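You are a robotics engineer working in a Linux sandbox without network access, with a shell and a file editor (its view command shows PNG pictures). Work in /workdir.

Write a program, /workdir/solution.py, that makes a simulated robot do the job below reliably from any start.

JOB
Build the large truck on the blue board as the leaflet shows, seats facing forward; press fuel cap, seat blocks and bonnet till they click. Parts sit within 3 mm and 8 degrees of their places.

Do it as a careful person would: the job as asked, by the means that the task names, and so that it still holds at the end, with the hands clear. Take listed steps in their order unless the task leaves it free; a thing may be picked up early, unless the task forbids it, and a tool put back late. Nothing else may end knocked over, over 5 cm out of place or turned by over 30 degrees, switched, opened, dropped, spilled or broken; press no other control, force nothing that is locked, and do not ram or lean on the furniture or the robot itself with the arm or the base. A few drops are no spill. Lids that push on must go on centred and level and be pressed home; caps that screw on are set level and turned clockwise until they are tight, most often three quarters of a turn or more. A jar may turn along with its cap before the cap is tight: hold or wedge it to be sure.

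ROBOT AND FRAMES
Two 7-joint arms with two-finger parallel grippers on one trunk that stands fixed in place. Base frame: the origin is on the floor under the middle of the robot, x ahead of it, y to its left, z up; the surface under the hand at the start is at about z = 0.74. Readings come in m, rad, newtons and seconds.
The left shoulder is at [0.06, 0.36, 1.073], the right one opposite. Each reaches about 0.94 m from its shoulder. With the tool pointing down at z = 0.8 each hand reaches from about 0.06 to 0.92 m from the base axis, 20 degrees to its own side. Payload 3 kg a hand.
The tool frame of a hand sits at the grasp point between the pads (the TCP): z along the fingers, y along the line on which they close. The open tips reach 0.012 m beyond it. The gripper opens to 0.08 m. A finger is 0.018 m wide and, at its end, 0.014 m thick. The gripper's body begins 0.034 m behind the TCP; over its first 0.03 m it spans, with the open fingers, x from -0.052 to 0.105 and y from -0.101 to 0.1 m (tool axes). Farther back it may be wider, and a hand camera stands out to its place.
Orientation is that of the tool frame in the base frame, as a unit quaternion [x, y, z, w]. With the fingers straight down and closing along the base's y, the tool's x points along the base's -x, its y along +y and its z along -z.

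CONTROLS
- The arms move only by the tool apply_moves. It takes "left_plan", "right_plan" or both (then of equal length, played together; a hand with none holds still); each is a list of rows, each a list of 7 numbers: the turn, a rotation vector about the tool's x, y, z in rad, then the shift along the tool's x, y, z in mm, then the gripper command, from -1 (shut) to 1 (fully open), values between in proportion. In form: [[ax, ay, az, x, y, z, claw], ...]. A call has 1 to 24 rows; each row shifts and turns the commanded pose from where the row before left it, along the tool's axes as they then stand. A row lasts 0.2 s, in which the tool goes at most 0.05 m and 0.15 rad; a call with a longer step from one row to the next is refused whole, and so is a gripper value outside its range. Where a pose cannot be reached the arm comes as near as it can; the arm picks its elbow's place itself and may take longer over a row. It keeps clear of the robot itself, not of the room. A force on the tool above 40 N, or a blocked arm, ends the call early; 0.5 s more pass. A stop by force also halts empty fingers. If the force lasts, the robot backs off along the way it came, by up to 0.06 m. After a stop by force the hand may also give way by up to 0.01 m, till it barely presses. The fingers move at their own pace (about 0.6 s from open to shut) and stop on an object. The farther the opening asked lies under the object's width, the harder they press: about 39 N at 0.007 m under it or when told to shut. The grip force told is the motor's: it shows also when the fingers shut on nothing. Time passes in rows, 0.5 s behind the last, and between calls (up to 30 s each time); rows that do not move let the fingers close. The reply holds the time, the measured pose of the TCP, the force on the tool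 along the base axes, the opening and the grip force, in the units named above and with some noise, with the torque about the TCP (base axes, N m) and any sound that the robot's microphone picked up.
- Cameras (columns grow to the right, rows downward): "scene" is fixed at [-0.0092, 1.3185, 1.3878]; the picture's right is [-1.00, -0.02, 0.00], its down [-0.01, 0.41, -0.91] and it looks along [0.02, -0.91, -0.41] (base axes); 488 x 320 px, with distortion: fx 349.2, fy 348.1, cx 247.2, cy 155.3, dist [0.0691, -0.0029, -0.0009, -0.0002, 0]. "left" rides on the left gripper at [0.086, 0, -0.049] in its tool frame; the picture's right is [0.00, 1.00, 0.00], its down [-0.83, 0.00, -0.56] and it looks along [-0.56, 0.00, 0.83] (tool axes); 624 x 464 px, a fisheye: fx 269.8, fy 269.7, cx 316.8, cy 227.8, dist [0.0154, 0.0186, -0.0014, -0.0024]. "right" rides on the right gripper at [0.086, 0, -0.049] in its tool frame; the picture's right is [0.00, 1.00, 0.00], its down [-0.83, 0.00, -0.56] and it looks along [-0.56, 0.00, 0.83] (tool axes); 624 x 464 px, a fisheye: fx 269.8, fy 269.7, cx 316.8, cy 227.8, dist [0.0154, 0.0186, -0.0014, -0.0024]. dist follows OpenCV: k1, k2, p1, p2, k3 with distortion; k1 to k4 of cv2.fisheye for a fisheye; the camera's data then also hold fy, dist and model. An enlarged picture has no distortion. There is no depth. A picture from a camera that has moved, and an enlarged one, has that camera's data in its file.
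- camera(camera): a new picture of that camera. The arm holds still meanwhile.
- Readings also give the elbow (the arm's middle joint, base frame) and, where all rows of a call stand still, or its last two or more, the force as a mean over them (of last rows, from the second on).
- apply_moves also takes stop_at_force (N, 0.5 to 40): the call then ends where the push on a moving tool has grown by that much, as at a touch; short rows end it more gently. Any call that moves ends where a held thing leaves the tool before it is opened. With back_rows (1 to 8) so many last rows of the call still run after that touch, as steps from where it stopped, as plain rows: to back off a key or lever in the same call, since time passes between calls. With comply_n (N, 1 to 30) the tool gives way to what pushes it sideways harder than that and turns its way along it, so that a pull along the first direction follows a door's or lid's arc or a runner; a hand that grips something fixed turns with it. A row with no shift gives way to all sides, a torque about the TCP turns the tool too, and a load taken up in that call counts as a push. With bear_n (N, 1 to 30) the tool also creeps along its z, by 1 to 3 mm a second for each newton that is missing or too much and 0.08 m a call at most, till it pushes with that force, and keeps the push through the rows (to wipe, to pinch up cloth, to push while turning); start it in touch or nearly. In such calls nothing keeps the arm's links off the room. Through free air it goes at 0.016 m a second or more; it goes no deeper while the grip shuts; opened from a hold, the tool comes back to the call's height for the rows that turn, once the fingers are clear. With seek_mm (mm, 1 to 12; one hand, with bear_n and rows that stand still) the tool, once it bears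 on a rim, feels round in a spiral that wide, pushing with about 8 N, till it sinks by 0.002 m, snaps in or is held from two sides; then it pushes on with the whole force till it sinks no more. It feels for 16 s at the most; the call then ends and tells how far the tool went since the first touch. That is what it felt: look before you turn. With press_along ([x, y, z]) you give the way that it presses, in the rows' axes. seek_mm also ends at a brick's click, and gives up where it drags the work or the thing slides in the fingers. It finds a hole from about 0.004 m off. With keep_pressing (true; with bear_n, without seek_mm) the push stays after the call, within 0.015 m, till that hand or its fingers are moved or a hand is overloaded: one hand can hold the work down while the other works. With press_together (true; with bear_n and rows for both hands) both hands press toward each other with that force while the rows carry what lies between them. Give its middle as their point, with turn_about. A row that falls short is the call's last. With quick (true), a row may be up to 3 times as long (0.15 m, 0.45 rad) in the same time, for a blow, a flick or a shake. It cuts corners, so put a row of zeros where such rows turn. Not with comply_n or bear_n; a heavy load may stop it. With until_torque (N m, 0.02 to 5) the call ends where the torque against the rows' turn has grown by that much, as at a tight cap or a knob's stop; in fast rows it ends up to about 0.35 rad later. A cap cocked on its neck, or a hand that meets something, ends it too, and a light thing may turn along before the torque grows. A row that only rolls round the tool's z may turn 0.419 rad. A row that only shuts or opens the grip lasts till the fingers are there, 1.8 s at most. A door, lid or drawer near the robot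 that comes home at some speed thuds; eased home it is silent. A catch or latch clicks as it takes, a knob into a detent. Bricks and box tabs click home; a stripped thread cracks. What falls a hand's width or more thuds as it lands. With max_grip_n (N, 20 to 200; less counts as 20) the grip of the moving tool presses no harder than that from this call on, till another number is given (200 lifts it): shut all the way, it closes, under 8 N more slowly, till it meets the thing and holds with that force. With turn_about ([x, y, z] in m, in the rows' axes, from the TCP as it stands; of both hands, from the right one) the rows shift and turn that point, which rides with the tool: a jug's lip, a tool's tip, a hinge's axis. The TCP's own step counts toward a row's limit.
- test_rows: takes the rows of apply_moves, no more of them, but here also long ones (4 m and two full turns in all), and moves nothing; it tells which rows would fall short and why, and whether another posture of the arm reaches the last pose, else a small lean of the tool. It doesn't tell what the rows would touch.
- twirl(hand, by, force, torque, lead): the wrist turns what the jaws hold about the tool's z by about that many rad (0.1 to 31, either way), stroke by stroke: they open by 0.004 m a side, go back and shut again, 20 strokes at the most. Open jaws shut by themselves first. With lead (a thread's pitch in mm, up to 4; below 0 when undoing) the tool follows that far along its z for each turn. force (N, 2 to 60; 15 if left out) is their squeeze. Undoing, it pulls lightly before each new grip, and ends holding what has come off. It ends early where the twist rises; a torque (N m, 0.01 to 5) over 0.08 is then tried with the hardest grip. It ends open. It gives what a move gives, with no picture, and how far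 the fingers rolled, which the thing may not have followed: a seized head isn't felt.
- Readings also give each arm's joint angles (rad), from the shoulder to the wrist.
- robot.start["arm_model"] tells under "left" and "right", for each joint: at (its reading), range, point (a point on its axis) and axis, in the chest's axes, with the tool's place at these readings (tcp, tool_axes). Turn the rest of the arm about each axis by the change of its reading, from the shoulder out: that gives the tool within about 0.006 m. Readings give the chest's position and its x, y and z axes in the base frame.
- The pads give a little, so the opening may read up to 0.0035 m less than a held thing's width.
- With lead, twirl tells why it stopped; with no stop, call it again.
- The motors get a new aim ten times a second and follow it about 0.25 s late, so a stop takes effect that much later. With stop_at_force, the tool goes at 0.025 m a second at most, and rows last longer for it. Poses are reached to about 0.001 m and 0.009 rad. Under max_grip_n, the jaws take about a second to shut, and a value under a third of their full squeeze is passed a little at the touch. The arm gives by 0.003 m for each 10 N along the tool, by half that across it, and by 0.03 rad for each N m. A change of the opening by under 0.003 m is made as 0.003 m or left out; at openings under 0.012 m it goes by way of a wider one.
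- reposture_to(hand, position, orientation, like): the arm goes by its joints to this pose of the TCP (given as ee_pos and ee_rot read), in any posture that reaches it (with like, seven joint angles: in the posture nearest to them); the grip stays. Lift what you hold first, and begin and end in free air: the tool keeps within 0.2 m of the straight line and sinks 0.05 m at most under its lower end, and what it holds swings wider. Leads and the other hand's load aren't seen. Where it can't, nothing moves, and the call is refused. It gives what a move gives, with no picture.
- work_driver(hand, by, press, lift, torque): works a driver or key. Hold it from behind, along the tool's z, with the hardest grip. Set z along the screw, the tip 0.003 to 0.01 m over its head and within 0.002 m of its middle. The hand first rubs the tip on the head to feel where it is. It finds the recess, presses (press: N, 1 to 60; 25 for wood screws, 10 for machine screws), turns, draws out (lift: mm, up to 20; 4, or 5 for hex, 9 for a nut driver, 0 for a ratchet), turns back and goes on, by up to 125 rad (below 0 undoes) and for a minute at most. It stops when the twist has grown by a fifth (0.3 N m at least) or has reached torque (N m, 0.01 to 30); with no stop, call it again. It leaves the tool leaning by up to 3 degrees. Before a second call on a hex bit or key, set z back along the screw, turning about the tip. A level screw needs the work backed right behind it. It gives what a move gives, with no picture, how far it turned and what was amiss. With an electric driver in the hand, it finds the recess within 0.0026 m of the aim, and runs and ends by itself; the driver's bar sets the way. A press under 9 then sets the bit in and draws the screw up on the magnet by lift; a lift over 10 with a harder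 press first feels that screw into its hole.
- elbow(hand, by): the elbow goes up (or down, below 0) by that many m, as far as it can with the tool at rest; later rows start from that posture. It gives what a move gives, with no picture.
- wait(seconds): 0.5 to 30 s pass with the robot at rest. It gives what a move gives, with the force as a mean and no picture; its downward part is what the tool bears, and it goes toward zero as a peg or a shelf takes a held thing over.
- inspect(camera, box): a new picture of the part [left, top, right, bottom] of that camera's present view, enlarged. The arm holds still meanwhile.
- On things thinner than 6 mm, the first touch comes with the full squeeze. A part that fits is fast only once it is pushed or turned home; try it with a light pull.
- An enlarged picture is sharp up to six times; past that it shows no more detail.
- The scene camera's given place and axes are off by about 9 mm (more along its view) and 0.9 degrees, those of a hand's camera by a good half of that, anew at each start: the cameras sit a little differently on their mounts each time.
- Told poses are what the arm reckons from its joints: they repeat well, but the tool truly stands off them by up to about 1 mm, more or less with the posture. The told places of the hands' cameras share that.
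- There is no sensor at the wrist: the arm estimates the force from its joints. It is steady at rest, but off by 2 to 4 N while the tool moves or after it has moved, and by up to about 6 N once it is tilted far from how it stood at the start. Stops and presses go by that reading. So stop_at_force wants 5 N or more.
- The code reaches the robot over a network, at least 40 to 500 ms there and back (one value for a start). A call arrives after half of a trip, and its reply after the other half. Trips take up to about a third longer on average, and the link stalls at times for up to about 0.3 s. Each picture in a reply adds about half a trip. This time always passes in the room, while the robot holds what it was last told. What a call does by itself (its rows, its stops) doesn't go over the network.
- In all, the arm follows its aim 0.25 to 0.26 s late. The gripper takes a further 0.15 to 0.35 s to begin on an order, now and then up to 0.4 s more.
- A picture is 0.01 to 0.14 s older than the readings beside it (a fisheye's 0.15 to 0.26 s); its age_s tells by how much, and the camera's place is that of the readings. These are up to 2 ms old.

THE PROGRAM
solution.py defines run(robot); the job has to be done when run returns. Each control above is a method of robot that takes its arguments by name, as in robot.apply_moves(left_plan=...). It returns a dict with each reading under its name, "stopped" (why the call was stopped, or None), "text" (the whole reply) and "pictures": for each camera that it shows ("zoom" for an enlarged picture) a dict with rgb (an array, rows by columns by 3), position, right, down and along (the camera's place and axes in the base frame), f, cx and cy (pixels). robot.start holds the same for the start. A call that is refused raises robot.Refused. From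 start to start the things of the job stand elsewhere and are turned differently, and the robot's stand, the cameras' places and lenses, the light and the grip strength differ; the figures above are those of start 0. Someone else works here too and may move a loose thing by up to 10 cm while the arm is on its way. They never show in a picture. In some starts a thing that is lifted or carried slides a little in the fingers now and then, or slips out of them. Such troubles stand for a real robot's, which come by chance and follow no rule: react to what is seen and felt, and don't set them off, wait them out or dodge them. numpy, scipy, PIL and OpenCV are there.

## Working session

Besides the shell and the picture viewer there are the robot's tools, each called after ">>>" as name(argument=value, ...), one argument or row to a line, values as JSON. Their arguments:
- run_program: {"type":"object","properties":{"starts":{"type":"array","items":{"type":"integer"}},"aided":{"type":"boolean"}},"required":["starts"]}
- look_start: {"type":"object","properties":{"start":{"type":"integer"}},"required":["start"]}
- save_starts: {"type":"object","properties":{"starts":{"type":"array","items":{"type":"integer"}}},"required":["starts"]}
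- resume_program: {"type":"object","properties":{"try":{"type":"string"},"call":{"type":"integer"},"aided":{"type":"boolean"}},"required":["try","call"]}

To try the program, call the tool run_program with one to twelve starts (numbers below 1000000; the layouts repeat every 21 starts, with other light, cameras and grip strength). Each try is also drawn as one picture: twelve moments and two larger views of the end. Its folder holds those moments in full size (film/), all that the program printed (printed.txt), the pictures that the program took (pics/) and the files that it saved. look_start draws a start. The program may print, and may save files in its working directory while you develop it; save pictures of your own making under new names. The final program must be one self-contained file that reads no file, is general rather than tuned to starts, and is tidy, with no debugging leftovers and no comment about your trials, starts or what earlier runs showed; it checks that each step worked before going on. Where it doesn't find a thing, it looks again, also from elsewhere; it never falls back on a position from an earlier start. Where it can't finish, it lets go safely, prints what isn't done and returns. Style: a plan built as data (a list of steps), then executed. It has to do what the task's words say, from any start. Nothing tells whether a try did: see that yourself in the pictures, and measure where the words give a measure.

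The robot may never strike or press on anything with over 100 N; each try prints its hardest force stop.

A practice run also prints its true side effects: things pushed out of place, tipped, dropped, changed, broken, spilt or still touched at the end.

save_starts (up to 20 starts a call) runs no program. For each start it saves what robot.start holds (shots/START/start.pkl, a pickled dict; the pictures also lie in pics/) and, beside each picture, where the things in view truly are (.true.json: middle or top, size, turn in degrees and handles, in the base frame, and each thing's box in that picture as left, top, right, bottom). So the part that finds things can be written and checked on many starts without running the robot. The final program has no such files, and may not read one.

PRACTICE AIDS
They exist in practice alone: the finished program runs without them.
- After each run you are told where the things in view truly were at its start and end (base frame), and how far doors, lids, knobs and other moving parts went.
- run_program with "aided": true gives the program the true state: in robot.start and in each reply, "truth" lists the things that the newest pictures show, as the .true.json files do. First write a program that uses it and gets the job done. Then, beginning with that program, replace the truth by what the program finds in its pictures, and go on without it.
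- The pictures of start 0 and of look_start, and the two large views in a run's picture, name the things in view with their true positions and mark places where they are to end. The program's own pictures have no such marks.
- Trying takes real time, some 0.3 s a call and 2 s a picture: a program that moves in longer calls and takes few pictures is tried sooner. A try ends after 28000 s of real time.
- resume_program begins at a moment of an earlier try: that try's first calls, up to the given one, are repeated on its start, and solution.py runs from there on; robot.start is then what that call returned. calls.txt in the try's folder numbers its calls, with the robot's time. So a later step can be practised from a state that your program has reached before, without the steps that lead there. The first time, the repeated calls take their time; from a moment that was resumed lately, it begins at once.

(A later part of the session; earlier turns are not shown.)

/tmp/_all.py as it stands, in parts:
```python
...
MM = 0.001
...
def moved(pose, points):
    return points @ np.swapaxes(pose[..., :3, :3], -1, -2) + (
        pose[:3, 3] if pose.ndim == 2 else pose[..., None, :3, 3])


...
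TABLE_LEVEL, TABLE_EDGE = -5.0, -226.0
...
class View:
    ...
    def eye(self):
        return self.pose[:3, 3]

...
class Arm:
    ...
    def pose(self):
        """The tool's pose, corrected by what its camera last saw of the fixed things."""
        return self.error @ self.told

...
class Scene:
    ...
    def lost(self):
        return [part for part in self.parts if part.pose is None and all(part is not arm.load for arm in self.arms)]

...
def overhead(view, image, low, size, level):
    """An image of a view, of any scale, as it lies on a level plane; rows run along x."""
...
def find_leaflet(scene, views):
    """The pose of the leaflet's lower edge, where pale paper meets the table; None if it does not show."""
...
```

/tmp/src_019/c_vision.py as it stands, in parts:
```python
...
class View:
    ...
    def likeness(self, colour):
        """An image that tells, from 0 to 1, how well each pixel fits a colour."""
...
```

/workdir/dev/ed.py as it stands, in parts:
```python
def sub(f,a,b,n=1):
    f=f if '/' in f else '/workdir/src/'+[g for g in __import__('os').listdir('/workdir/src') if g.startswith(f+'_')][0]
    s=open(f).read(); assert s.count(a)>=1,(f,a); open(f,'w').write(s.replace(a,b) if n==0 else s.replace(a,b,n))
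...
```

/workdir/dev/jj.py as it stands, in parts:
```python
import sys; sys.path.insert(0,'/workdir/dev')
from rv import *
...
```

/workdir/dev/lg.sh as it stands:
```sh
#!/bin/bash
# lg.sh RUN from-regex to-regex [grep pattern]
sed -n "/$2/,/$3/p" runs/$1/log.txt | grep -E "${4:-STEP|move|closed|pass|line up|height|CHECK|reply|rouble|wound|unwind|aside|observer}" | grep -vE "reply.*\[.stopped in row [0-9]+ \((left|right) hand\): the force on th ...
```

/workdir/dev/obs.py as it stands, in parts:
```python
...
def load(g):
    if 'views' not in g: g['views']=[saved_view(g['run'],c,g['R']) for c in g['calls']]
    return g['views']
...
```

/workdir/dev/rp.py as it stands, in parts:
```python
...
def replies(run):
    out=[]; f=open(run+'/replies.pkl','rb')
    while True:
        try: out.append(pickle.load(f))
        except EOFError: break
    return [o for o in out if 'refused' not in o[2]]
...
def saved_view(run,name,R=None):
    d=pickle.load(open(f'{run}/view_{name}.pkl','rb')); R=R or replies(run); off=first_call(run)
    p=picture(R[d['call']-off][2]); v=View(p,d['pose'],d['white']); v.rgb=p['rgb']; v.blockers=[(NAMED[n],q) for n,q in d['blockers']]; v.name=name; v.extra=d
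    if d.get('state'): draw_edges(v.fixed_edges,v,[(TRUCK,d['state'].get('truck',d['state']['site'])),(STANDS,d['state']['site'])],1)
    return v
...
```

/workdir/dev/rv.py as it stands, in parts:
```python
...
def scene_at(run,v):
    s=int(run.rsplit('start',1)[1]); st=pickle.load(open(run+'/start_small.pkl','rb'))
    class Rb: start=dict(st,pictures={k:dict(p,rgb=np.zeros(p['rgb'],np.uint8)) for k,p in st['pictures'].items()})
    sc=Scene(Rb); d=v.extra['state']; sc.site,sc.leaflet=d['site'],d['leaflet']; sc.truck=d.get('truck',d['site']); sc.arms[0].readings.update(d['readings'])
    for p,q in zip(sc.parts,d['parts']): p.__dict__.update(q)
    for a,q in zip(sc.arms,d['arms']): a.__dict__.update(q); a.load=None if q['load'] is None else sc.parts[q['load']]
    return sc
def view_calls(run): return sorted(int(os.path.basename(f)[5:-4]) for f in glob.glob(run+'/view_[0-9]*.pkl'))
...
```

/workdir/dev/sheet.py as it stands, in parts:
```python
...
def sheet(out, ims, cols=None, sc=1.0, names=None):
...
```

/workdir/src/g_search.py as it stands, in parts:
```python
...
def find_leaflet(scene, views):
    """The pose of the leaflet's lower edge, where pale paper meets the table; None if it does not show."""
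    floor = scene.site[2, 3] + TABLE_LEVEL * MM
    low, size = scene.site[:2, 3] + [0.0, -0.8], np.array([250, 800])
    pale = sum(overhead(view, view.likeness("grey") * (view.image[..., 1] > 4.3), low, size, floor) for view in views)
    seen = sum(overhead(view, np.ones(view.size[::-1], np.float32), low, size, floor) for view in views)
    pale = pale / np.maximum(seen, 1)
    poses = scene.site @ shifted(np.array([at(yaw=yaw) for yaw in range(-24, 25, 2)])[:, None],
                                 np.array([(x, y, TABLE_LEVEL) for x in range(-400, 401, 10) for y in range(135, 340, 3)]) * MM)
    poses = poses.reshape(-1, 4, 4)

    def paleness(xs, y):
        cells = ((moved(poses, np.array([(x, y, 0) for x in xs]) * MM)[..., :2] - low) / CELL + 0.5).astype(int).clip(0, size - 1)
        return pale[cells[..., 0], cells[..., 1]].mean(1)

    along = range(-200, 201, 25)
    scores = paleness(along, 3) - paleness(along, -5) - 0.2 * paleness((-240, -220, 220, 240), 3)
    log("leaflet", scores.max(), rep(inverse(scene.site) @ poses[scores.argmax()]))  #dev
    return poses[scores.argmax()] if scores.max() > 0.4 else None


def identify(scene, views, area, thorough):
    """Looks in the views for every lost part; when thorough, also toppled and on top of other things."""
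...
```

View /tmp/a.png

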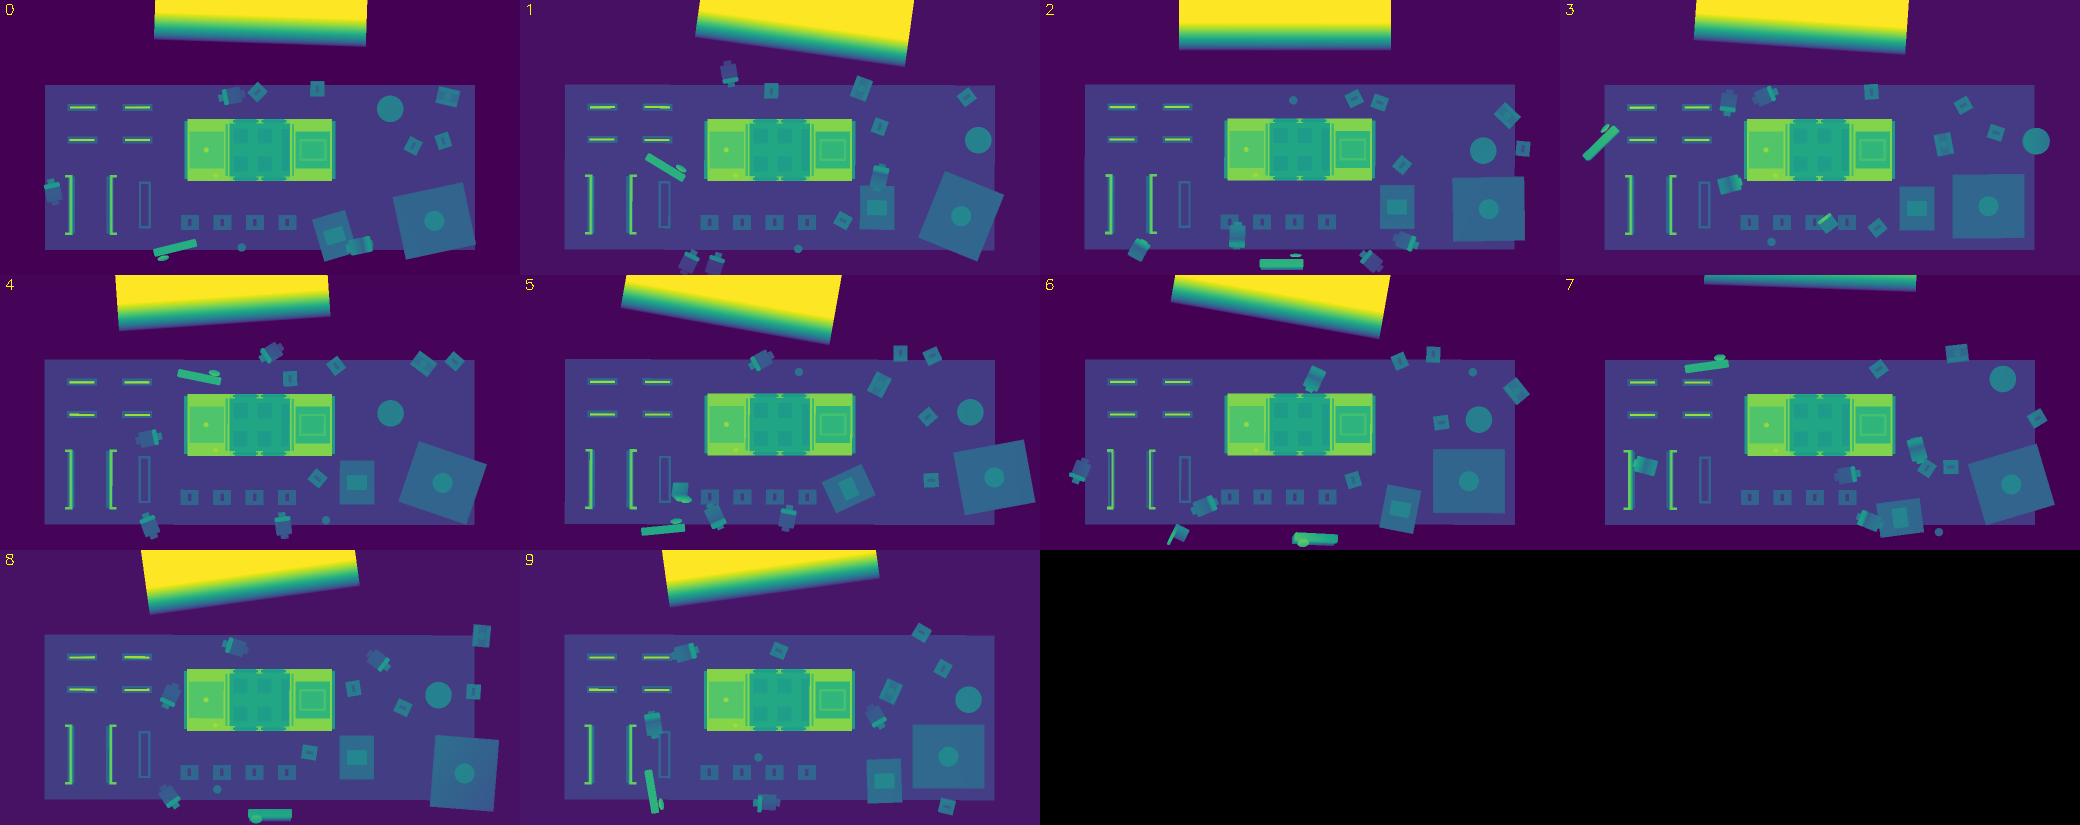

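```bash
cd /workdir; grep -h leaflet runs/02[345]_start*/log.txt | cut -c1-120; for r in 023_start0 023_start2 024_start3 024_start4 024_start5 024_start6 025_start1 025_start7 025_start8 025_start9; do echo $r $(grep -h leaflet runs/$r/log.txt | cut -c1-100); done; python3 - <<'E'
import json
for s in range(10):
    for c in ('scene',):
        for t in json.load(open(f'shots/{s}/pics/000_{c}.true.json'))['things']:
            if 'leaf' in t['name'] or 'board' == t['name'][-5:] and 'dash' not in t['name']: print(s,t['name'],t['centre'],t['yaw'])
E
```

```text
[57 112s] leaflet 0.89002025 [  0. 213.  -5.  -2.   0.   0.]
[52 96s] leaflet 0.9161111 [-30. 201.  -5.   0.   0.   0.]
[56 110s] leaflet 0.9079808 [-50. 207.  -5.  -4.   0.   0.]
[52 123s] leaflet 0.8263508 [-70. 204.  -5.   4.   0.   0.]
[58 113s] leaflet 0.9048869 [-50. 207.  -5.  -4.   0.   0.]
[55 129s] leaflet 0.8278075 [-60. 204.  -5.   4.   0.   0.]
[50 117s] leaflet 0.73867214 [-100.  198.   -5.  -10.    0.    0.]
[52 104s] leaflet 0.9221671 [-50. 210.  -5. -10.   0.   0.]
[56 121s] leaflet 0.9406684 [ 40. 198.  -5.  -8.   0.   0.]
[50 119s] leaflet 0.3781776 [-70. 195.  -5.   0.   0.   0.]
[49 114s] leaflet 0.92720354 [-10. 201.  -5.   8.   0.   0.]
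[53 126s] leaflet 0.9825404 [  0. 216.  -5.   8.   0.   0.]
023_start0 [57 112s] leaflet 0.89002025 [ 0. 213. -5. -2. 0. 0.]
023_start2 [52 96s] leaflet 0.9161111 [-30. 201. -5. 0. 0. 0.]
024_start3 [58 113s] leaflet 0.9048869 [-50. 207. -5. -4. 0. 0.]
024_start4 [55 129s] leaflet 0.8278075 [-60. 204. -5. 4. 0. 0.]
024_start5 [50 117s] leaflet 0.73867214 [-100. 198. -5. -10. 0. 0.]
024_start6 [52 104s] leaflet 0.9221671 [-50. 210. -5. -10. 0. 0.]
025_start1 [56 121s] leaflet 0.9406684 [ 40. 198. -5. -8. 0. 0.]
025_start7 [50 119s] leaflet 0.3781776 [-70. 195. -5. 0. 0. 0.]
025_start8 [49 114s] leaflet 0.92720354 [-10. 201. -5. 8. 0. 0.]
025_start9 [53 126s] leaflet 0.9825404 [ 0. 216. -5. 8. 0. 0.]
```

```bash
cd /workdir; export OMP_NUM_THREADS=1 OPENBLAS_NUM_THREADS=1; sed -n 1,110p src/c_vision.py; cat > /tmp/lf.py <<'E'
import sys; sys.path.insert(0,'/workdir/dev')
from rv import *
ims=[];names=[]
for r in sys.argv[1:]:
    run='runs/'+r; R=replies(run); C=[c for c in view_calls(run) if c<=pickle.load(open(run+'/cp_s0.pkl','rb'))['calls'] and c>pickle.load(open(run+'/cp_cal.pkl','rb'))['calls']][:12]
    V=[saved_view(run,c,R) for c in C]; sc=scene_at(run,V[-1])
    floor=sc.site[2,3]+TABLE_LEVEL*MM; low,size=sc.site[:2,3]+[0.0,-0.8],np.array([250,800])
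    seen=sum(overhead(v,np.ones(v.size[::-1],np.float32),low,size,floor) for v in V)
    rgb=sum(overhead(v,v.rgb.astype(np.float32),low,size,floor) for v in V)/np.maximum(seen,1)[...,None]
    pale=sum(overhead(v,v.likeness('grey')*(v.image[...,1]>4.3),low,size,floor) for v in V)/np.maximum(seen,1)
    ims.append(np.ascontiguousarray(np.vstack([rgb[:170],np.dstack([pale[:170]*255]*3)]).astype(np.uint8)[::-1,::-1])); names.append(r)
sheet('/tmp/a.png',ims,names=names,sc=1)
E
python3 /tmp/lf.py 025_start7 024_start5
```

```text
# ---------------------------------------------------------------- pictures and model fitting

# Colours as (red - green, blue - green) of the logarithms, relative to the truck's wood, and their spreads.
COLOURS = {"wood": ((0.04, -0.05), (0.12, 0.24)), "green": ((-0.22, -0.03), (0.09, 0.17)),
           "grey": ((-0.17, 0.29), (0.11, 0.14)), "red": ((0.7, 0.25), (0.38, 0.3))}


class View:
    """An enlarged picture, with the pose of the camera that took it."""

    def __init__(self, picture, pose, white=0.0):
        self.pose = pose
        self.focal = picture["f"]
        self.middle = np.array([picture["cx"], picture["cy"]])
        self.size = np.array(picture["rgb"].shape[1::-1])
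        self.image = cv2.GaussianBlur(np.log(picture["rgb"].astype(np.float32) + 10), (0, 0), 0.9)
        self.white, self.likenesses = white, {}
        self.noise = max(0.004, 3 * float(np.median(norm(self.image[:, 2:] - self.image[:, :-2]))) / 2)
        self.blockers, self.fixed_edges = [], np.zeros(self.size[::-1], np.float32)

    @property
    def eye(self):
        return self.pose[:3, 3]

    def likeness(self, colour):
        """An image that tells, from 0 to 1, how well each pixel fits a colour."""
        if colour not in self.likenesses:
            balanced = cv2.GaussianBlur(self.image, (0, 0), 0.7) - self.white
            middle, spread = np.float32(COLOURS[colour])
            away = (balanced[..., ::2] - balanced[..., 1:2] - middle) / spread
            away[(self.image[..., ::2] > 5.55) & (away < 0)] = 0
            self.likenesses[colour] = 1 / (1 + (away ** 2).sum(-1) ** 3)
        return self.likenesses[colour]

    def project(self, points):
        """Pixel positions and depths."""
        local = (points - self.eye) @ self.pose[:3, :3]
        depth = np.maximum(local[..., 2], 1e-3)
        return self.middle + self.focal * local[..., :2] / depth[..., None], depth

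    def rays(self, pixels):
        flat = (pixels - self.middle) / self.focal
        return unit(np.concatenate([flat, np.ones_like(flat[..., :1])], -1) @ self.pose[:3, :3].T)

    def holds(self, pixels, border=4):
        return ((pixels > border) & (pixels < self.size - 1 - border)).all(-1)

    def read(self, pixels, image=None):
        """The values of an image at a table of pixel positions."""
        return cv2.remap(self.image if image is None else image, pixels.astype(np.float32), None,
                         cv2.INTER_LINEAR, borderMode=cv2.BORDER_REPLICATE)

    def sees(self, points, obstacles, margin=0.4 * MM):
        """Which points are in the picture and are not behind any of the (shape, pose) pairs."""
        seen = self.holds(self.project(points)[0])
        for shape, pose in [*obstacles, *self.blockers]:
            if seen.any():
                back = inverse(pose)
                near = moved(back, points[seen] + 1.5 * MM * unit(self.eye - points[seen]))
                seen[seen] = ~shape.hides(near, moved(back, self.eye), margin)
        return seen


def visible_edges(view, shape, pose, obstacles):
    """The numbers of the edge samples of a shape that show in a view."""
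    index = shape.edges_facing(moved(inverse(pose), view.eye), view.holds(view.project(moved(pose, shape.points))[0]))
    return index[view.sees(moved(pose, shape.points[index]), obstacles)]


def draw_edges(image, view, things, value):
    """Draws over the edges of (shape, pose) pairs in an image of a view, of any scale."""
    for shape, pose in things:
        index = visible_edges(view, shape, pose, [])
        reach = shape.tangents[index] * (6 if shape is BOARD else 1.5) * MM
        ends = np.stack([view.project(moved(pose, shape.points[index] + side * reach))[0] for side in SIDES], 1)
        cv2.polylines(image, list((ends * len(image) / view.size[1]).round().astype(np.int32)), False, value, 3)


class Matches:
    """Candidate picture edges across the projected model edges, for one view."""

    def __init__(self, view, points, tangents, reach, colour=None, lines=False):
        self.view = view
        self.pixels, depth = view.project(points)
        along = unit(view.project(points + MM * tangents)[0] - self.pixels)
        self.normals = along[:, ::-1] * [-1, 1]
        self.scale = view.focal / depth
        half = int(np.ceil(max(2.0, reach * np.median(self.scale)))) + 3
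        steps = np.arange(-half, half + 1.0)
        across = self.pixels[:, None] + self.normals[:, None] * steps[:, None]
        before, middle, after = (view.read(across + k * along[:, None]) for k in (-1.5, 0, 1.5))
        profile = (before + middle + after) / 3
        if lines:
            red = profile[..., 0]
            strength = (red[:, 2:-2] - np.maximum(red[:, :-4], red[:, 4:])) / 2
            strength = np.pad(strength * (profile[..., 2] > red + 0.1).all(1, keepdims=True), ((0, 0), (1, 1)))
        else:
            strength = norm(profile[:, 2:] - profile[:, :-2]) / 2 - norm(after - before)[:, 1:-1] / 3
        low, peak, high = strength[:, :-2], strength[:, 1:-1], strength[:, 2:]
        is_peak = (peak > low) & (peak >= high) & (peak > 0.7 * view.noise)
        self.offsets = steps[2:-2] + np.where(is_peak, 0.5 * (high - low) / np.maximum(2 * peak - low - high, 1e-9), 0)
        self.support = np.where(is_peak, np.abs(peak) / (np.abs(peak) + 2 * view.noise), 0)
        if colour:
            beside = [view.read(across[:, 2:-2] + k * self.normals[:, None], view.likeness(colour)) for k in (-3, 3)]
            self.support *= 0.2 + 0.8 * np.maximum(*beside)

    def choose(self, points, width):
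        """For moved points: the gap to the likeliest edge in metres, its support, and the slope."""
```

View /tmp/a.png

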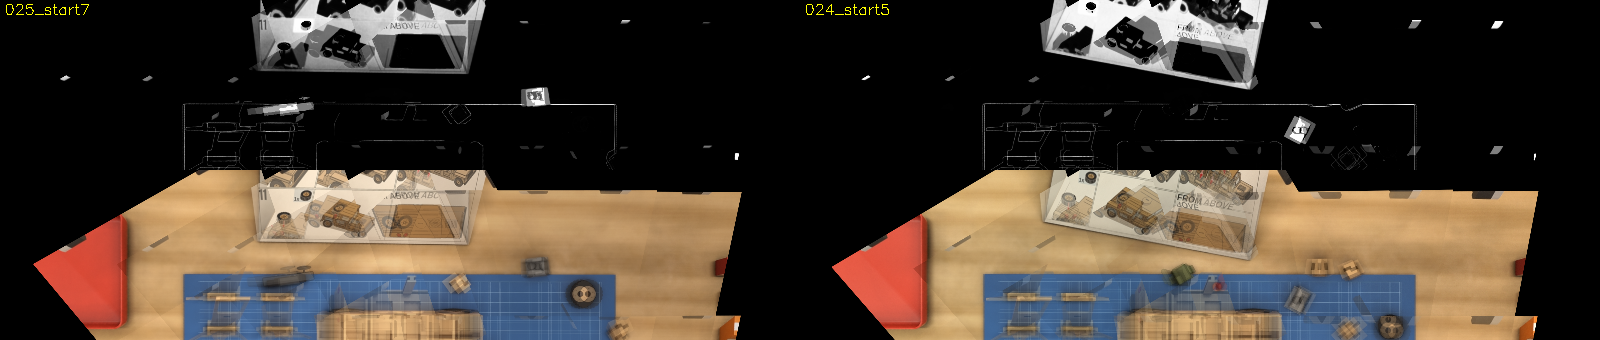

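```bash
cd /workdir; export OMP_NUM_THREADS=1 OPENBLAS_NUM_THREADS=1; cat dev/ed.py; PYTHONPATH=dev python3 - <<'E'
from ed import *
sub('g','''    pale = sum(overhead(view, view.likeness("grey") * (view.image[..., 1] > 4.3), low, size, floor) for view in views)
''','''    pale = sum(overhead(view, np.minimum(1, 8 * view.likeness("grey")) * (view.image[..., 1] > 4.0), low, size, floor)
               for view in views)
''')
E
cat > dev/t_leaf.py <<'E'
from rv import *
for r in sys.argv[1:]:
    run='runs/'+r; R=replies(run); a,b=(pickle.load(open(run+'/cp_%s.pkl'%n,'rb'))['calls'] for n in ('cal','s0')); C=[c for c in view_calls(run) if a<c<=b][:12]
    V=[saved_view(run,c,R) for c in C]; sc=scene_at(run,V[-1]); print(r,end=' '); find_leaflet(sc,V)
E
python3 dev/t_leaf.py 023_start0 023_start2 024_start3 024_start4 024_start5 024_start6 025_start1 025_start7 025_start8 025_start9
```

```text
def sub(f,a,b,n=1):
    f=f if '/' in f else '/workdir/src/'+[g for g in __import__('os').listdir('/workdir/src') if g.startswith(f+'_')][0]
    s=open(f).read(); assert s.count(a)>=1,(f,a); open(f,'w').write(s.replace(a,b) if n==0 else s.replace(a,b,n))
def cut(f,a,b,new):
    """replace from the start of a up to (not including) b; b=None: to the end"""
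    f=f if '/' in f else '/workdir/src/'+[g for g in __import__('os').listdir('/workdir/src') if g.startswith(f+'_')][0]
    s=open(f).read(); i=s.index(a); j=len(s) if b is None else s.index(b,i+1); open(f,'w').write(s[:i]+new+s[j:])
023_start0 leaflet 0.9842445 [  0. 213.  -5.  -2.   0.   0.]
023_start2 leaflet 0.970034 [-30. 201.  -5.   0.   0.   0.]
024_start3 leaflet 0.9794526 [-50. 207.  -5.  -4.   0.   0.]
024_start4 leaflet 0.8645973 [-60. 204.  -5.   4.   0.   0.]
024_start5 leaflet 0.9775191 [-110.  198.   -5.  -10.    0.    0.]
024_start6 leaflet 0.97642976 [-50. 210.  -5. -10.   0.   0.]
025_start1 leaflet 0.98240405 [ 40. 198.  -5.  -8.   0.   0.]
025_start7 leaflet 0.9656244 [-70. 195.  -5.   0.   0.   0.]
025_start8 leaflet 0.9786415 [-10. 201.  -5.   8.   0.   0.]
025_start9 leaflet 0.9803152 [  0. 216.  -5.   8.   0.   0.]
```

```bash
cd /workdir; grep -h "DROP\|identify" runs/025_start{1,9}/log.txt runs/024_start5/log.txt | grep -v "^\[[0-9][0-9] " | cut -c1-120 | head -60; sed -n 110,271p src/c_vision.py
```

```text
[133 322s] identify seat block False 0.52 [262.84  11.42   0.16 162.27   1.1   -0.23]
[149 368s] DROP seat block [  99.54 -121.27  104.4   -99.1    -3.88    1.61]
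[159 385s] identify seat block False 0.52 [ 100.79 -149.44    0.12 -118.72   -1.71    2.96]
[232 555s] DROP seat block [ 100.28 -148.79   54.37 -118.35    0.16   -0.3 ]
[242 570s] identify seat block False 0.53 [  99.52 -149.5     0.12   61.35    1.93   -0.65]
[345 818s] DROP seat [  45.33 -123.51  123.77   41.59  -54.76   -7.59]
[355 832s] identify seat False 0.34 [106.04 -87.6   14.81 -51.95 -89.86 121.51]
[454 1092s] DROP seat [-138.64 -170.81   60.79    5.95  -76.48   40.3 ]
[466 1118s] identify seat False 0.41 [-148.35 -174.     15.06   33.32  -89.84   18.06]
[583 1385s] DROP engine [162.11 122.79  95.45  69.88   0.11   0.08]
[593 1403s] identify engine False 0.32 [ 161.65  119.94   -0.7  -112.83   -0.41    0.12]
[635 1500s] DROP bonnet [172.84 -86.48 104.27 179.77  -0.15  -0.06]
[645 1517s] identify bonnet False 0.23 [ 246.45  -38.27    2.23 -172.7    -0.4     5.71]
[659 1554s] identify bonnet False 0.24 [ 247.01  -42.81    3.35 -172.76    0.31   -4.37]
[764 1820s] DROP windscreen [-377.28 -111.29   80.61   -0.09   -0.33   -0.11]
[774 1833s] identify windscreen False 0.22 [-371.21 -110.27    0.9     0.34  -11.26    0.26]
[784 1853s] identify windscreen False 0.11 [-370.91 -108.6    -1.08    0.9   -11.9     2.67]
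[784 1853s] identify windscreen True 0.6 [-375.81 -110.28   12.64 -171.26  -88.98  172.71]
[217 574s] DROP seat block [ 336.22 -210.05   98.37 -104.06    9.81   -2.78]
[230 602s] identify seat block False 0.0 False
[230 602s] identify seat block True 0.49 [ 381.18 -234.67   10.37  167.23   -1.03   90.58]
[366 960s] identify seat False 0.38 [-241.35  -15.23   15.22  -49.72  -89.77  118.12]
[481 1290s] DROP seat [  59.   -139.56   77.05  -57.14  -63.81  169.41]
[491 1312s] identify seat False 0.46 [  71.42 -130.03   24.78   65.41  -89.76   16.84]
[719 1901s] DROP windscreen [-377.35 -109.63   80.1    -0.19   -0.06   -0.11]
[729 1917s] identify windscreen False 0.18 [-376.35 -111.16    4.37    0.08   -6.08   -0.13]
[729 1917s] identify windscreen True 0.56 [-382.55 -109.98   10.85  -65.79  -89.85   65.75]
[805 2137s] DROP door [-314.22   24.37  144.86    0.32    0.24    0.2 ]
[815 2154s] identify door False 0.02 [-355.38   21.4     2.96   -2.96    2.39    2.93]
[815 2154s] identify door True 0.07 [-182.39  157.93   66.55 -172.43    1.26  179.42]
[840 2215s] identify door False 0.52 [-240.41   85.25    3.37    0.14   -1.08    0.67]
[860 2262s] identify door False 0.26 [-246.67   17.87   -0.48   -3.39    6.46   -1.47]
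[870 2286s] identify door False 0.04 [-355.26   84.47    1.6    -0.09    4.76   -0.23]
[870 2286s] identify door True 0.35 [-142.23   39.44   23.78    1.12   76.03   90.98]
[880 2310s] identify door False 0.56 [-244.38   16.65    0.47    0.05   -0.52   -2.74]
[932 2429s] identify door False 0.05 [-245.84   85.98   -3.05    0.03   -0.27    0.89]
[932 2429s] identify door True 0.13 [-144.72   15.64   72.83  -89.35    2.49  179.66]
[956 2491s] identify door False 0.1 [ 30.59 -57.36  31.28   2.07  -2.15  -0.44]
[990 2567s] identify door False 0.15 [-26.91 -62.84  30.5    0.31  -0.16  -7.51]
[990 2567s] identify door True 0.22 [ 177.3   212.03   76.01 -169.28   -6.08  162.12]
[1000 2612s] identify door False 0.03 [26.96 58.84 32.01  1.42  1.18  0.68]
[1000 2612s] identify door True 0.18 [  95.62  213.9    92.84    6.48   -0.77 -158.17]
[1027 2682s] identify door False 0.11 [31.66 61.42 30.53  1.34 -3.78  2.32]
[1059 2755s] identify door False 0.14 [-27.38 -63.57  31.72   0.87   0.51  -7.79]
[1059 2755s] identify door True 0.58 [-422.12  126.92    2.75   73.12   -0.    -94.18]
[1120 2942s] identify door False 0.17 [-245.57   87.09   -0.09    1.26   -3.74    2.96]
[1120 2942s] identify door True 0.55 [-420.87  120.72    1.93   71.84   -0.1   -94.21]
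[1175 3084s] identify door False 0.06 [ 27.12 -60.98  32.83   1.31  -0.53  -4.4 ]
[1175 3084s] identify door True 0.28 [-105.58   38.8    59.9  -179.75    0.96    4.62]
[1185 3113s] identify door False 0.04 [ 29.79 -55.15  31.38   3.29  -6.9   -0.28]
[1185 3113s] identify door True 0.29 [-174.62  161.59   69.76 -176.07   10.19  158.08]
[1195 3143s] identify door False 0.15 [-247.57   84.06    3.61   -1.15    7.07   -1.99]
[1195 3143s] identify door True 0.62 [-267.34   50.8     8.45   89.    -11.51   90.49]
[156 415s] identify seat block False 0.63 [379.42 170.53  -5.24 -95.78  -1.33   0.3 ]
[175 459s] identify seat block False 0.3 [ 263.76  168.01   -3.86 -141.41    3.71    5.43]
[284 717s] identify seat block False 0.43 [309.27  49.09  -0.55 -88.81  -2.23  -1.03]
[406 1005s] identify seat block False 0.02 [  8.82 -26.38  29.6    0.83  -0.98   1.21]
[406 1005s] identify seat block True 0.43 [   8.69  -26.65   48.5     0.44    0.28 -179.68]
        """For moved points: the gap to the likeliest edge in metres, its support, and the slope."""
        pixels, depth = self.view.project(points)
        gaps = (self.offsets - ((pixels - self.pixels) * self.normals).sum(1)[:, None]) / self.scale[:, None]
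        width = np.maximum(width, 0.7 / self.scale)[:, None]
        merit = self.support * np.exp(-0.5 * (gaps / width) ** 2)
        best = np.arange(len(points)), merit.argmax(1)
        flat = (pixels - self.view.middle) / self.view.focal
        slope = np.c_[self.normals, -(flat * self.normals).sum(1)] @ self.view.pose[:3, :3].T
        return gaps[best], merit[best], slope


def narrowing(reach):
    """Ever finer tolerances for matching edges."""
    return np.geomspace(reach / 2, 0.3 * MM, 1 + max(1, round(np.log(reach / (0.6 * MM)) / np.log(2.3))))


@dataclass
class Fit:
    pose: np.ndarray
    score: float
    count: int


def fit(views, shape, pose, obstacles=(), reach=3 * MM, slack=(0.01, 0.3)):
    """Moves a shape until its edges lie on those in the views.

    slack is the expected error of the pose as (metres, radians), or a matrix that weighs a step from it.
    Edges that the truck or the stands would explain as well count little toward the score.
    """
    prior = np.diag(np.repeat(slack, 3) ** -2.0) if np.ndim(slack) == 1 else slack
    start = pose
    for width in narrowing(reach):
        found = []
        for view in views:
            index = visible_edges(view, shape, pose, obstacles)
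            if len(index):
                tangents = shape.tangents[index] @ pose[:3, :3].T
                found.append((index, Matches(view, moved(pose, shape.points[index]), tangents, 2.5 * width, shape.colour)))
        if not found:
            return Fit(pose, 0.0, 0)
        for _ in range(4):
            centre = moved(pose, shape.centre)
            away = np.r_[centre - moved(start, shape.centre), difference(pose, start)[3:]]
            information, pull, merits = prior.copy(), -prior @ away, []
            for index, matches in found:
                points = moved(pose, shape.points[index])
                gaps, merit, slope = matches.choose(points, width)
                rows = np.hstack([slope, np.cross(points - centre, slope)])
                weighted = rows.T * merit / (3 * width) ** 2
                information += weighted @ rows
                pull += weighted @ gaps
                merits.append(merit)
            pose = nudge(np.linalg.solve(information, pull), centre) @ pose
    weights = 1 - 0.9 * np.concatenate([matches.view.read(matches.pixels[None], matches.view.fixed_edges)[0] for _, matches in found])
    score = np.average(np.concatenate(merits), weights=weights) * filled(views, shape, pose, obstacles)
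    return Fit(pose, float(score), len(weights))


def filled(views, shape, pose, obstacles):
    """How far the shape's faces show its own colour."""
    every = max(1, len(shape.skin) // 250)
    points, normals = moved(pose, shape.skin[::every]), shape.skin_normals[::every] @ pose[:3, :3].T
    total, weight = 0.0, 1e-6
    for view in views:
        facing = (unit(view.eye - points) * normals).sum(1)
        shows = facing > 0.1
        shows[shows] = view.sees(points[shows], obstacles)
        if shows.any():
            total += facing[shows] @ view.read(view.project(points[shows])[0][None], view.likeness(shape.colour))[0]
            weight += facing[shows].sum()
    return min(1.0, 0.3 + total / weight)


def grid_lines():
    """Sample points and directions of the lines that are printed on the board."""
    xs, ys = np.arange(-400, 401, 20.0), np.arange(-185, 116, 20.0)
    rows = [(x + 10, y, 0, 1, 0, 0) for x in xs[:-1] for y in ys]
    rows += [(x, y + 10, 0, 0, 1, 0) for x in xs for y in ys[:-1]]
    return np.array(rows)[:, :3] * MM, np.array(rows)[:, 3:]


GRID_POINTS, GRID_TANGENTS = grid_lines()


def landmarks(view, site, truck, obstacles, reach):
    """Matches for the truck, the stands, the board and its grid: a list of (points, matches, on the truck)."""
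    found, standing = [], [(TRUCK, truck), (STANDS, site)]
    for shape, pose in [*standing, (BOARD, site)]:
        index = visible_edges(view, shape, pose, [other for other in standing if other[0] is not shape] + obstacles)
        found.append((moved(pose, shape.points[index]), shape.tangents[index] @ pose[:3, :3].T, shape))
    shows = view.sees(moved(site, GRID_POINTS), standing + obstacles, 2 * MM)
    found.append((moved(site, GRID_POINTS[shows]), GRID_TANGENTS[shows] @ site[:3, :3].T, None))
    return [(points, Matches(view, points, tangents, reach, lines=shape is None), shape is TRUCK)
            for points, tangents, shape in found if len(points)]


def register(view, site, truck, obstacles, reach, slack, about, play=(1e-6, 1e-6)):
    """Corrects the pose of a view by the landmarks in it, and returns the fit of the truck, which may slide.

    slack and play are the expected errors, in metres and radians, of the view about a point and of the truck.
    """
    prior = np.diag(np.r_[np.repeat(slack, 3), play[0], *play] ** -2.0)
    total, middle = np.zeros(9), truck[:3, 3]
    for width in narrowing(reach):
        found, seen, slid = landmarks(view, site, truck, obstacles, 2.5 * width), np.eye(4), np.eye(4)
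        for _ in range(4):
            information, pull, merits = prior.copy(), -prior @ total, np.zeros(1)
            for points, matches, on_truck in found:
                points = moved(seen @ slid if on_truck else seen, points)
                gaps, merit, slope = matches.choose(points, width)
                sliding = np.c_[slope[:, :2], np.cross(points - middle, slope)[:, 2]]
                rows = np.hstack([slope, np.cross(points - about, slope), sliding * on_truck])
                weighted = rows.T * merit / (3 * width) ** 2
                information += weighted @ rows
                pull += weighted @ gaps
                merits = merit if on_truck else merits
            step = np.linalg.solve(information, pull)
            seen, total = nudge(step[:6], about) @ seen, total + step
            slid = nudge(np.r_[step[6:8], 0, 0, 0, step[8]], middle) @ slid
        view.pose, truck = inverse(seen) @ view.pose, slid @ truck
    return Fit(truck, float(merits.mean()), len(merits))


def likely_shifts(view, truck, obstacles, reach):
    """The distinct level shifts within a reach that bring the truck's edges best onto those in a view."""
    index = visible_edges(view, TRUCK, truck, obstacles)
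    if len(index) < 100:
        return []
    index = index[::1 + len(index) // 400]
    points, steps = moved(truck, TRUCK.points[index]), np.linspace(-reach, reach, 19)
    matches = Matches(view, points, TRUCK.tangents[index] @ truck[:3, :3].T, 1.45 * reach)
    shifts = np.array([(x, y, 0) for x in steps for y in steps])
    merits = np.float32([matches.choose(points + shift, reach / 12)[1].mean() for shift in shifts])
    peaks = merits == cv2.dilate(merits.reshape(len(steps), -1), np.ones((3, 3), np.uint8)).ravel()
    return [shifts[k] for k in np.argsort(-merits) if peaks[k] and merits[k] > 0.8 * merits.max()][:3]


ARM_ERROR = 2.8 * MM


def locate(view, site, truck, obstacles, about):
    """Registers a view from several first guesses, because the truck's edges repeat every few millimetres.

    A shift that is too large for an error of the arm means that the truck has slid.
    """
    told = view.pose

    def registered(shift):
        slid = shift * (norm(shift) > ARM_ERROR)
        view.pose = shifted(told, slid - shift)
        result = register(view, site, shifted(truck, slid), obstacles, 3 * MM, (MM, 0.003), about, (0.6 * MM, 0.004))
        return result.score / (1 + 15 * norm(shift)), result, view.pose

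    results = [registered(np.zeros(3))]
    for reach in (5.5 * MM, 18 * MM):
        view.pose = told
        results += [registered(shift) for shift in likely_shifts(view, truck, obstacles, reach) if norm(shift) > 0.7 * MM]
        _, best, view.pose = max(results, key=lambda result: result[0])
        if best.score > 0.45:
            break
    best.tries = len(results)  #dev
    return best
```

```bash
cd /workdir; W=150 dev/lg.sh 025_start9 "STEP 14 " "STEP 16" "." | grep -v " look \|line up\| load \|unwind\|unwound" | head -80
```

```text
[791] === STEP 14 door
[796] refit door 0.4 [-0.1 0.3 -0.9 -4.9 -1.8 -0.69]
[796] move 0.3 [('left', 4, ([0., -0., 59., -180., 0., -180.]))]
[801] refit door 0.5 [0.1 0.5 2.6 -77.3 -4.0 10.8 ]
[803] closed 4.1 4.0 [-0.1 -0 0.2 -0 -1.9 0 ] 20.9
[805] DROP door [-314.2 24.3 144.8 0.3 0.2 0.2 ]
[806] reply left [0.2 3.7 1.4] ['heard: thud']
[807] Trouble the left hand was stopped: the held thing left the tool 
[815] identify door False 0.0 [-355.3 21.4 2.9 -2.9 2.3 2.93]
[815] identify door True 0.0 [-182.3 157.9 66.5 -172.4 1.2 179.42]
[840] identify door False 0.5 [-240.4 85.2 3.3 0.1 -1.0 0.67]
[843] refit door 0.5 [-0.8 -1.7 -1.1 -0.6 8.0 0.12]
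[843] move 0.3 [('left', 4, ([0., -0., 59., -180., 0., -180.]))]
[848] refit door 0.4 [-0.3 1.3 2.7 -71.3 -2.6 12.55]
[850] closed 4.1 4.0 [0.7 0 -0.2 -0 -0.4 0 ] 20.6
[852] reply left [-0.3 0.2 -0.5] [': the held thing left the tool; the commanded pose is now the measured one']
[852] Trouble the left hand was stopped: : the held thing left the tool; the commanded pose is now the measured one 
[860] identify door False 0.2 [-246.6 17.8 -0.4 -3.3 6.4 -1.47]
[862] refit door 0.0 False
[862] Trouble the door was not where it had been 
[870] identify door False 0.0 [-355.2 84.4 1.6 -0.0 4.7 -0.23]
[870] identify door True 0.3 [-142.2 39.4 23.7 1.1 76.0 90.98]
[872] refit door 0.0 False
[872] Trouble the door was not where it had been 
[880] identify door False 0.5 [-244.3 16.6 0.4 0.0 -0.5 -2.74]
[882] refit door 0.6 [-1.0 8.1 -1.8 21.7 14.0 -3.45]
[882] move 0.3 [('left', 4, ([0., 0., 64., -180., 0., -180.]))]
[887] refit door 0.5 [-0.3 1.8 1.1 6.5 -1.3 4.63]
[889] closed 4.1 4.0 [-0.2 -0 0.6 -0 -3.3 -0 ] 20.6
[904] height [0.2 0.1 0.0 4.2 -7.6 2.25] [1.1 1 3.2]
[910] CHECK door 0.5 0.5 193 [0.4 -0.2 0.1 0.1 -7.8 1.09]
[910] checkpoint s15
[910] === STEP 15 door
[912] refit door 0.3 [4.2 1.3 0.1 -20.6 -72.7 -28.71]
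[912] move 0.8 [('left', 4, ([-4., 0., 64., -180., 0., -180.]))]
[917] refit door 0.6 [0.1 0.3 1.9 -70.1 -6.5 9.68]
[919] closed 7.5 4.0 [-0.0 0 -0.4 -0 0.0 -0 ] 27.5
[921] Trouble the left hand did not get hold of the door 
[924] refit door 0.0 False
[924] Trouble the door was not where it had been 
[932] identify door False 0.0 [-245.8 85.9 -3.0 0.0 -0.2 0.89]
[932] identify door True 0.1 [-144.7 15.6 72.8 -89.3 2.4 179.66]
[956] identify door False 0.1 [30.5 -57.3 31.2 2.0 -2.1 -0.44]
[990] identify door False 0.1 [-26.9 -62.8 30.5 0.3 -0.1 -7.51]
[990] identify door True 0.2 [177.3 212.0 76.0 -169.2 -6.0 162.12]
[992] refit door 0.1 [-0.1 -1.7 0.1 50.7 -0.9 59.15]
[992] Trouble the door was not where it had been 
[1000] identify door False 0.0 [26.9 58.8 32.0 1.4 1.1 0.68]
[1000] identify door True 0.1 [95.6 213.9 92.8 6.4 -0.7 -158.17]
[1027] identify door False 0.1 [31.6 61.4 30.5 1.3 -3.7 2.32]
[1059] identify door False 0.1 [-27.3 -63.5 31.7 0.8 0.5 -7.79]
[1059] identify door True 0.5 [-422.1 126.9 2.7 73.1 -0 -94.18]
[1061] refit door 0.6 [-0.2 3.0 1.1 3.3 -5.8 2.54]
[1061] aside door left 4.0 0.0 [1 0 61 0 -15 180.]
[1067] refit door 0.6 [-0.1 -1.4 0.9 -16.3 -5.9 1.98]
[1069] closed 7.5 4.0 [0.3 -0 -0.8 -0 3.3 -0 ] 23.7
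[1071] Trouble the left hand did not get hold of the door 
[1075] refit door 0.6 [-0.5 1.5 0.6 -0.4 0.0 -3.25]
[1075] move 1.9 [('right', 4, ([2., 0., 73., 0., 15., 180.]))]
[1079] refit door 0.5 [-4.1 -2.3 1.3 -108.3 60.6 11.81]
[1081] closed 3.5 4.0 [-0 -0 -0.9 0 -2.1 0 ] 21.7
[1096] height [0.0 -0.4 0.3 5.2 -2.8 3.02] [-0.8 0.8 0.7]
[1101] CHECK door 0.5 0.5 194 [-0.2 0.3 -0.1 3.6 -3.0 4.39]
[1101] checkpoint s16
[1101] === STEP 16 door
```

```bash
cd /workdir; export OMP_NUM_THREADS=1 OPENBLAS_NUM_THREADS=1; python3 dev/rv.py 025_start9 809 813 854 866 926 1169
```

```text
(no output)
```

View /tmp/a.png

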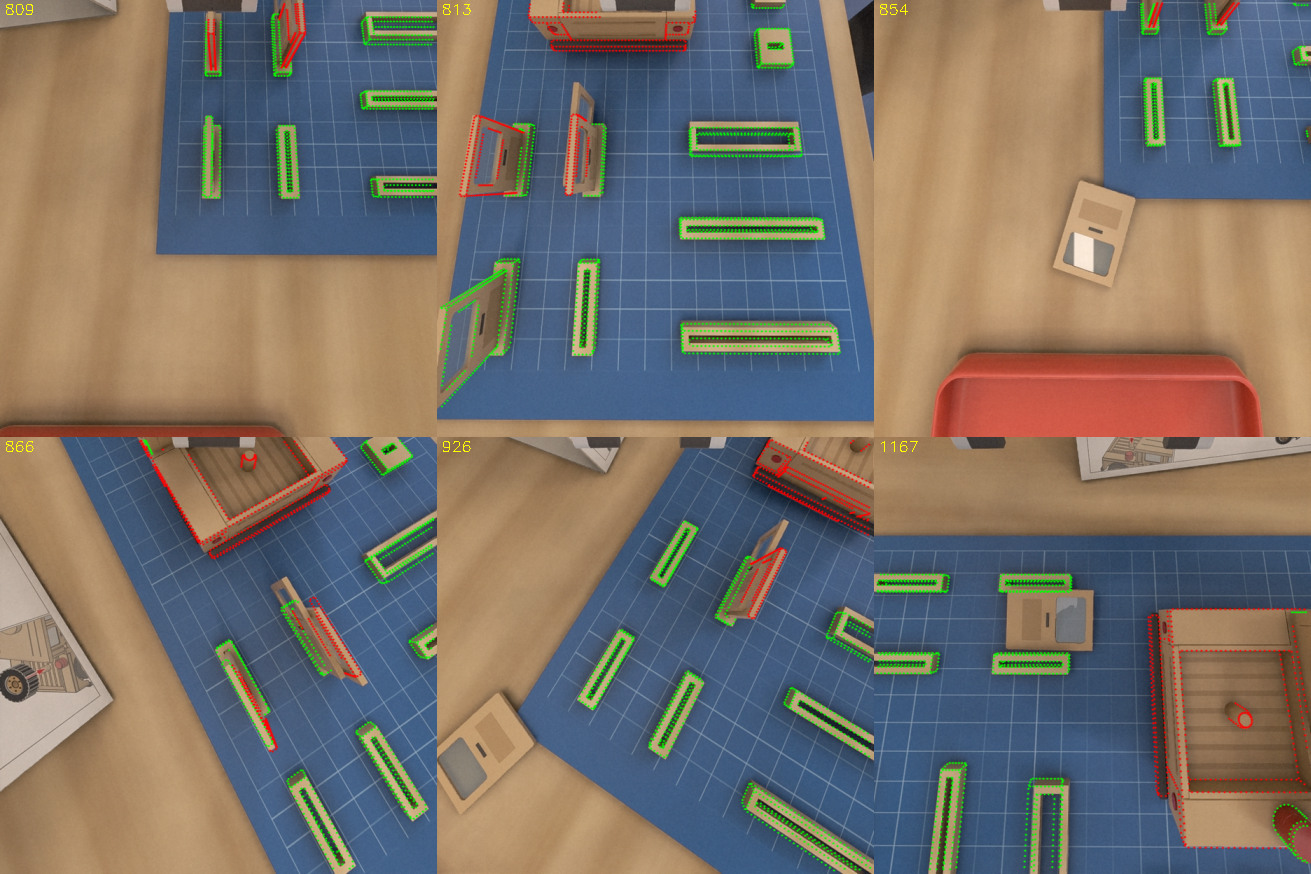

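```bash
cd /workdir; export OMP_NUM_THREADS=1 OPENBLAS_NUM_THREADS=1; cat > dev/t_lost.py <<'E'
from rv import *
CASES=[('025_start8',525,533,'windscreen',(-253,-73)),('025_start9',852,860,'door',(-422,127)),('025_start9',1165,1175,'door',(-267,51)),('025_start9',1177,1185,'door',(-267,51)),
('025_start1',776,784,'windscreen',(-376,-110)),('025_start9',219,230,'seat block',(381,-234)),('025_start9',721,729,'windscreen',(-382,-110)),('024_start5',396,406,'seat block',(9,-27)),
('025_start9',932,990,'door',(-422,127)),('025_start8',533,595,'windscreen',(-253,-73)),('025_start9',807,815,'door',(-230,20))]
for r,a,b,kind,xy in CASES if len(sys.argv)<2 else [CASES[int(k)] for k in sys.argv[1:]]:
    run='runs/'+r; R=replies(run); V=[saved_view(run,c,R) for c in view_calls(run) if a<c<=b]; sc=scene_at(run,V[-1]); del R
    if len(V)>8:
        c=moved(sc.site,np.array([(-540,TABLE_EDGE-15,0),(540,260,0)])*MM)[:,:2]; area=(c.min(0),c.max(0))
    else:
        V=V[-4:]; p=np.mean([(v.eye+v.pose[:3,2]*(sc.site[2,3]-v.eye[2])/v.pose[2,2])[:2] for v in V],0); area=(p-0.14,p+0.14)
    print(r,a,kind,xy,len(V),len(sc.lost()),end=' '); t=time.time(); identify(sc,V,area,True); print('   %.0fs'%(time.time()-t))
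E
cp src/g_search.py /tmp/g_old.py; python3 dev/t_lost.py 0 1 2 3 4 5 6 7 2>&1 | grep -v Gimbal
```

```text
025_start8 525 windscreen (-253, -73) 4 1 identify windscreen True 0.16 [-156.76   -5.16  111.61  -88.99   19.59  -87.53]
   4s
025_start9 852 door (-422, 127) 4 1 identify door True 0.27 [-221.93  225.74    7.62  109.99  -25.03  -22.69]
   5s
025_start9 1165 door (-267, 51) 4 1 identify door True 0.28 [-103.96   38.07   60.11   -0.86   -2.02   -5.44]
   4s
025_start9 1177 door (-267, 51) 4 1 identify door True 0.34 [-18.33 202.64  19.86 118.56  67.7  -70.88]
   4s
025_start1 776 windscreen (-376, -110) 4 1 identify windscreen True 0.6 [-375.81 -110.28   12.63 -171.25  -88.99  172.71]
   4s
025_start9 219 seat block (381, -234) 4 1 identify seat block True 0.49 [ 381.23 -234.66   10.33  -12.84    0.82  -90.5 ]
   3s
025_start9 721 windscreen (-382, -110) 4 1 identify windscreen True 0.56 [-382.58 -109.98   11.07 -148.95  -89.72  148.92]
   4s
024_start5 396 seat block (9, -27) 4 1 identify seat block True 0.43 [   8.69  -26.64   48.49    0.47    0.29 -179.66]
   4s
```

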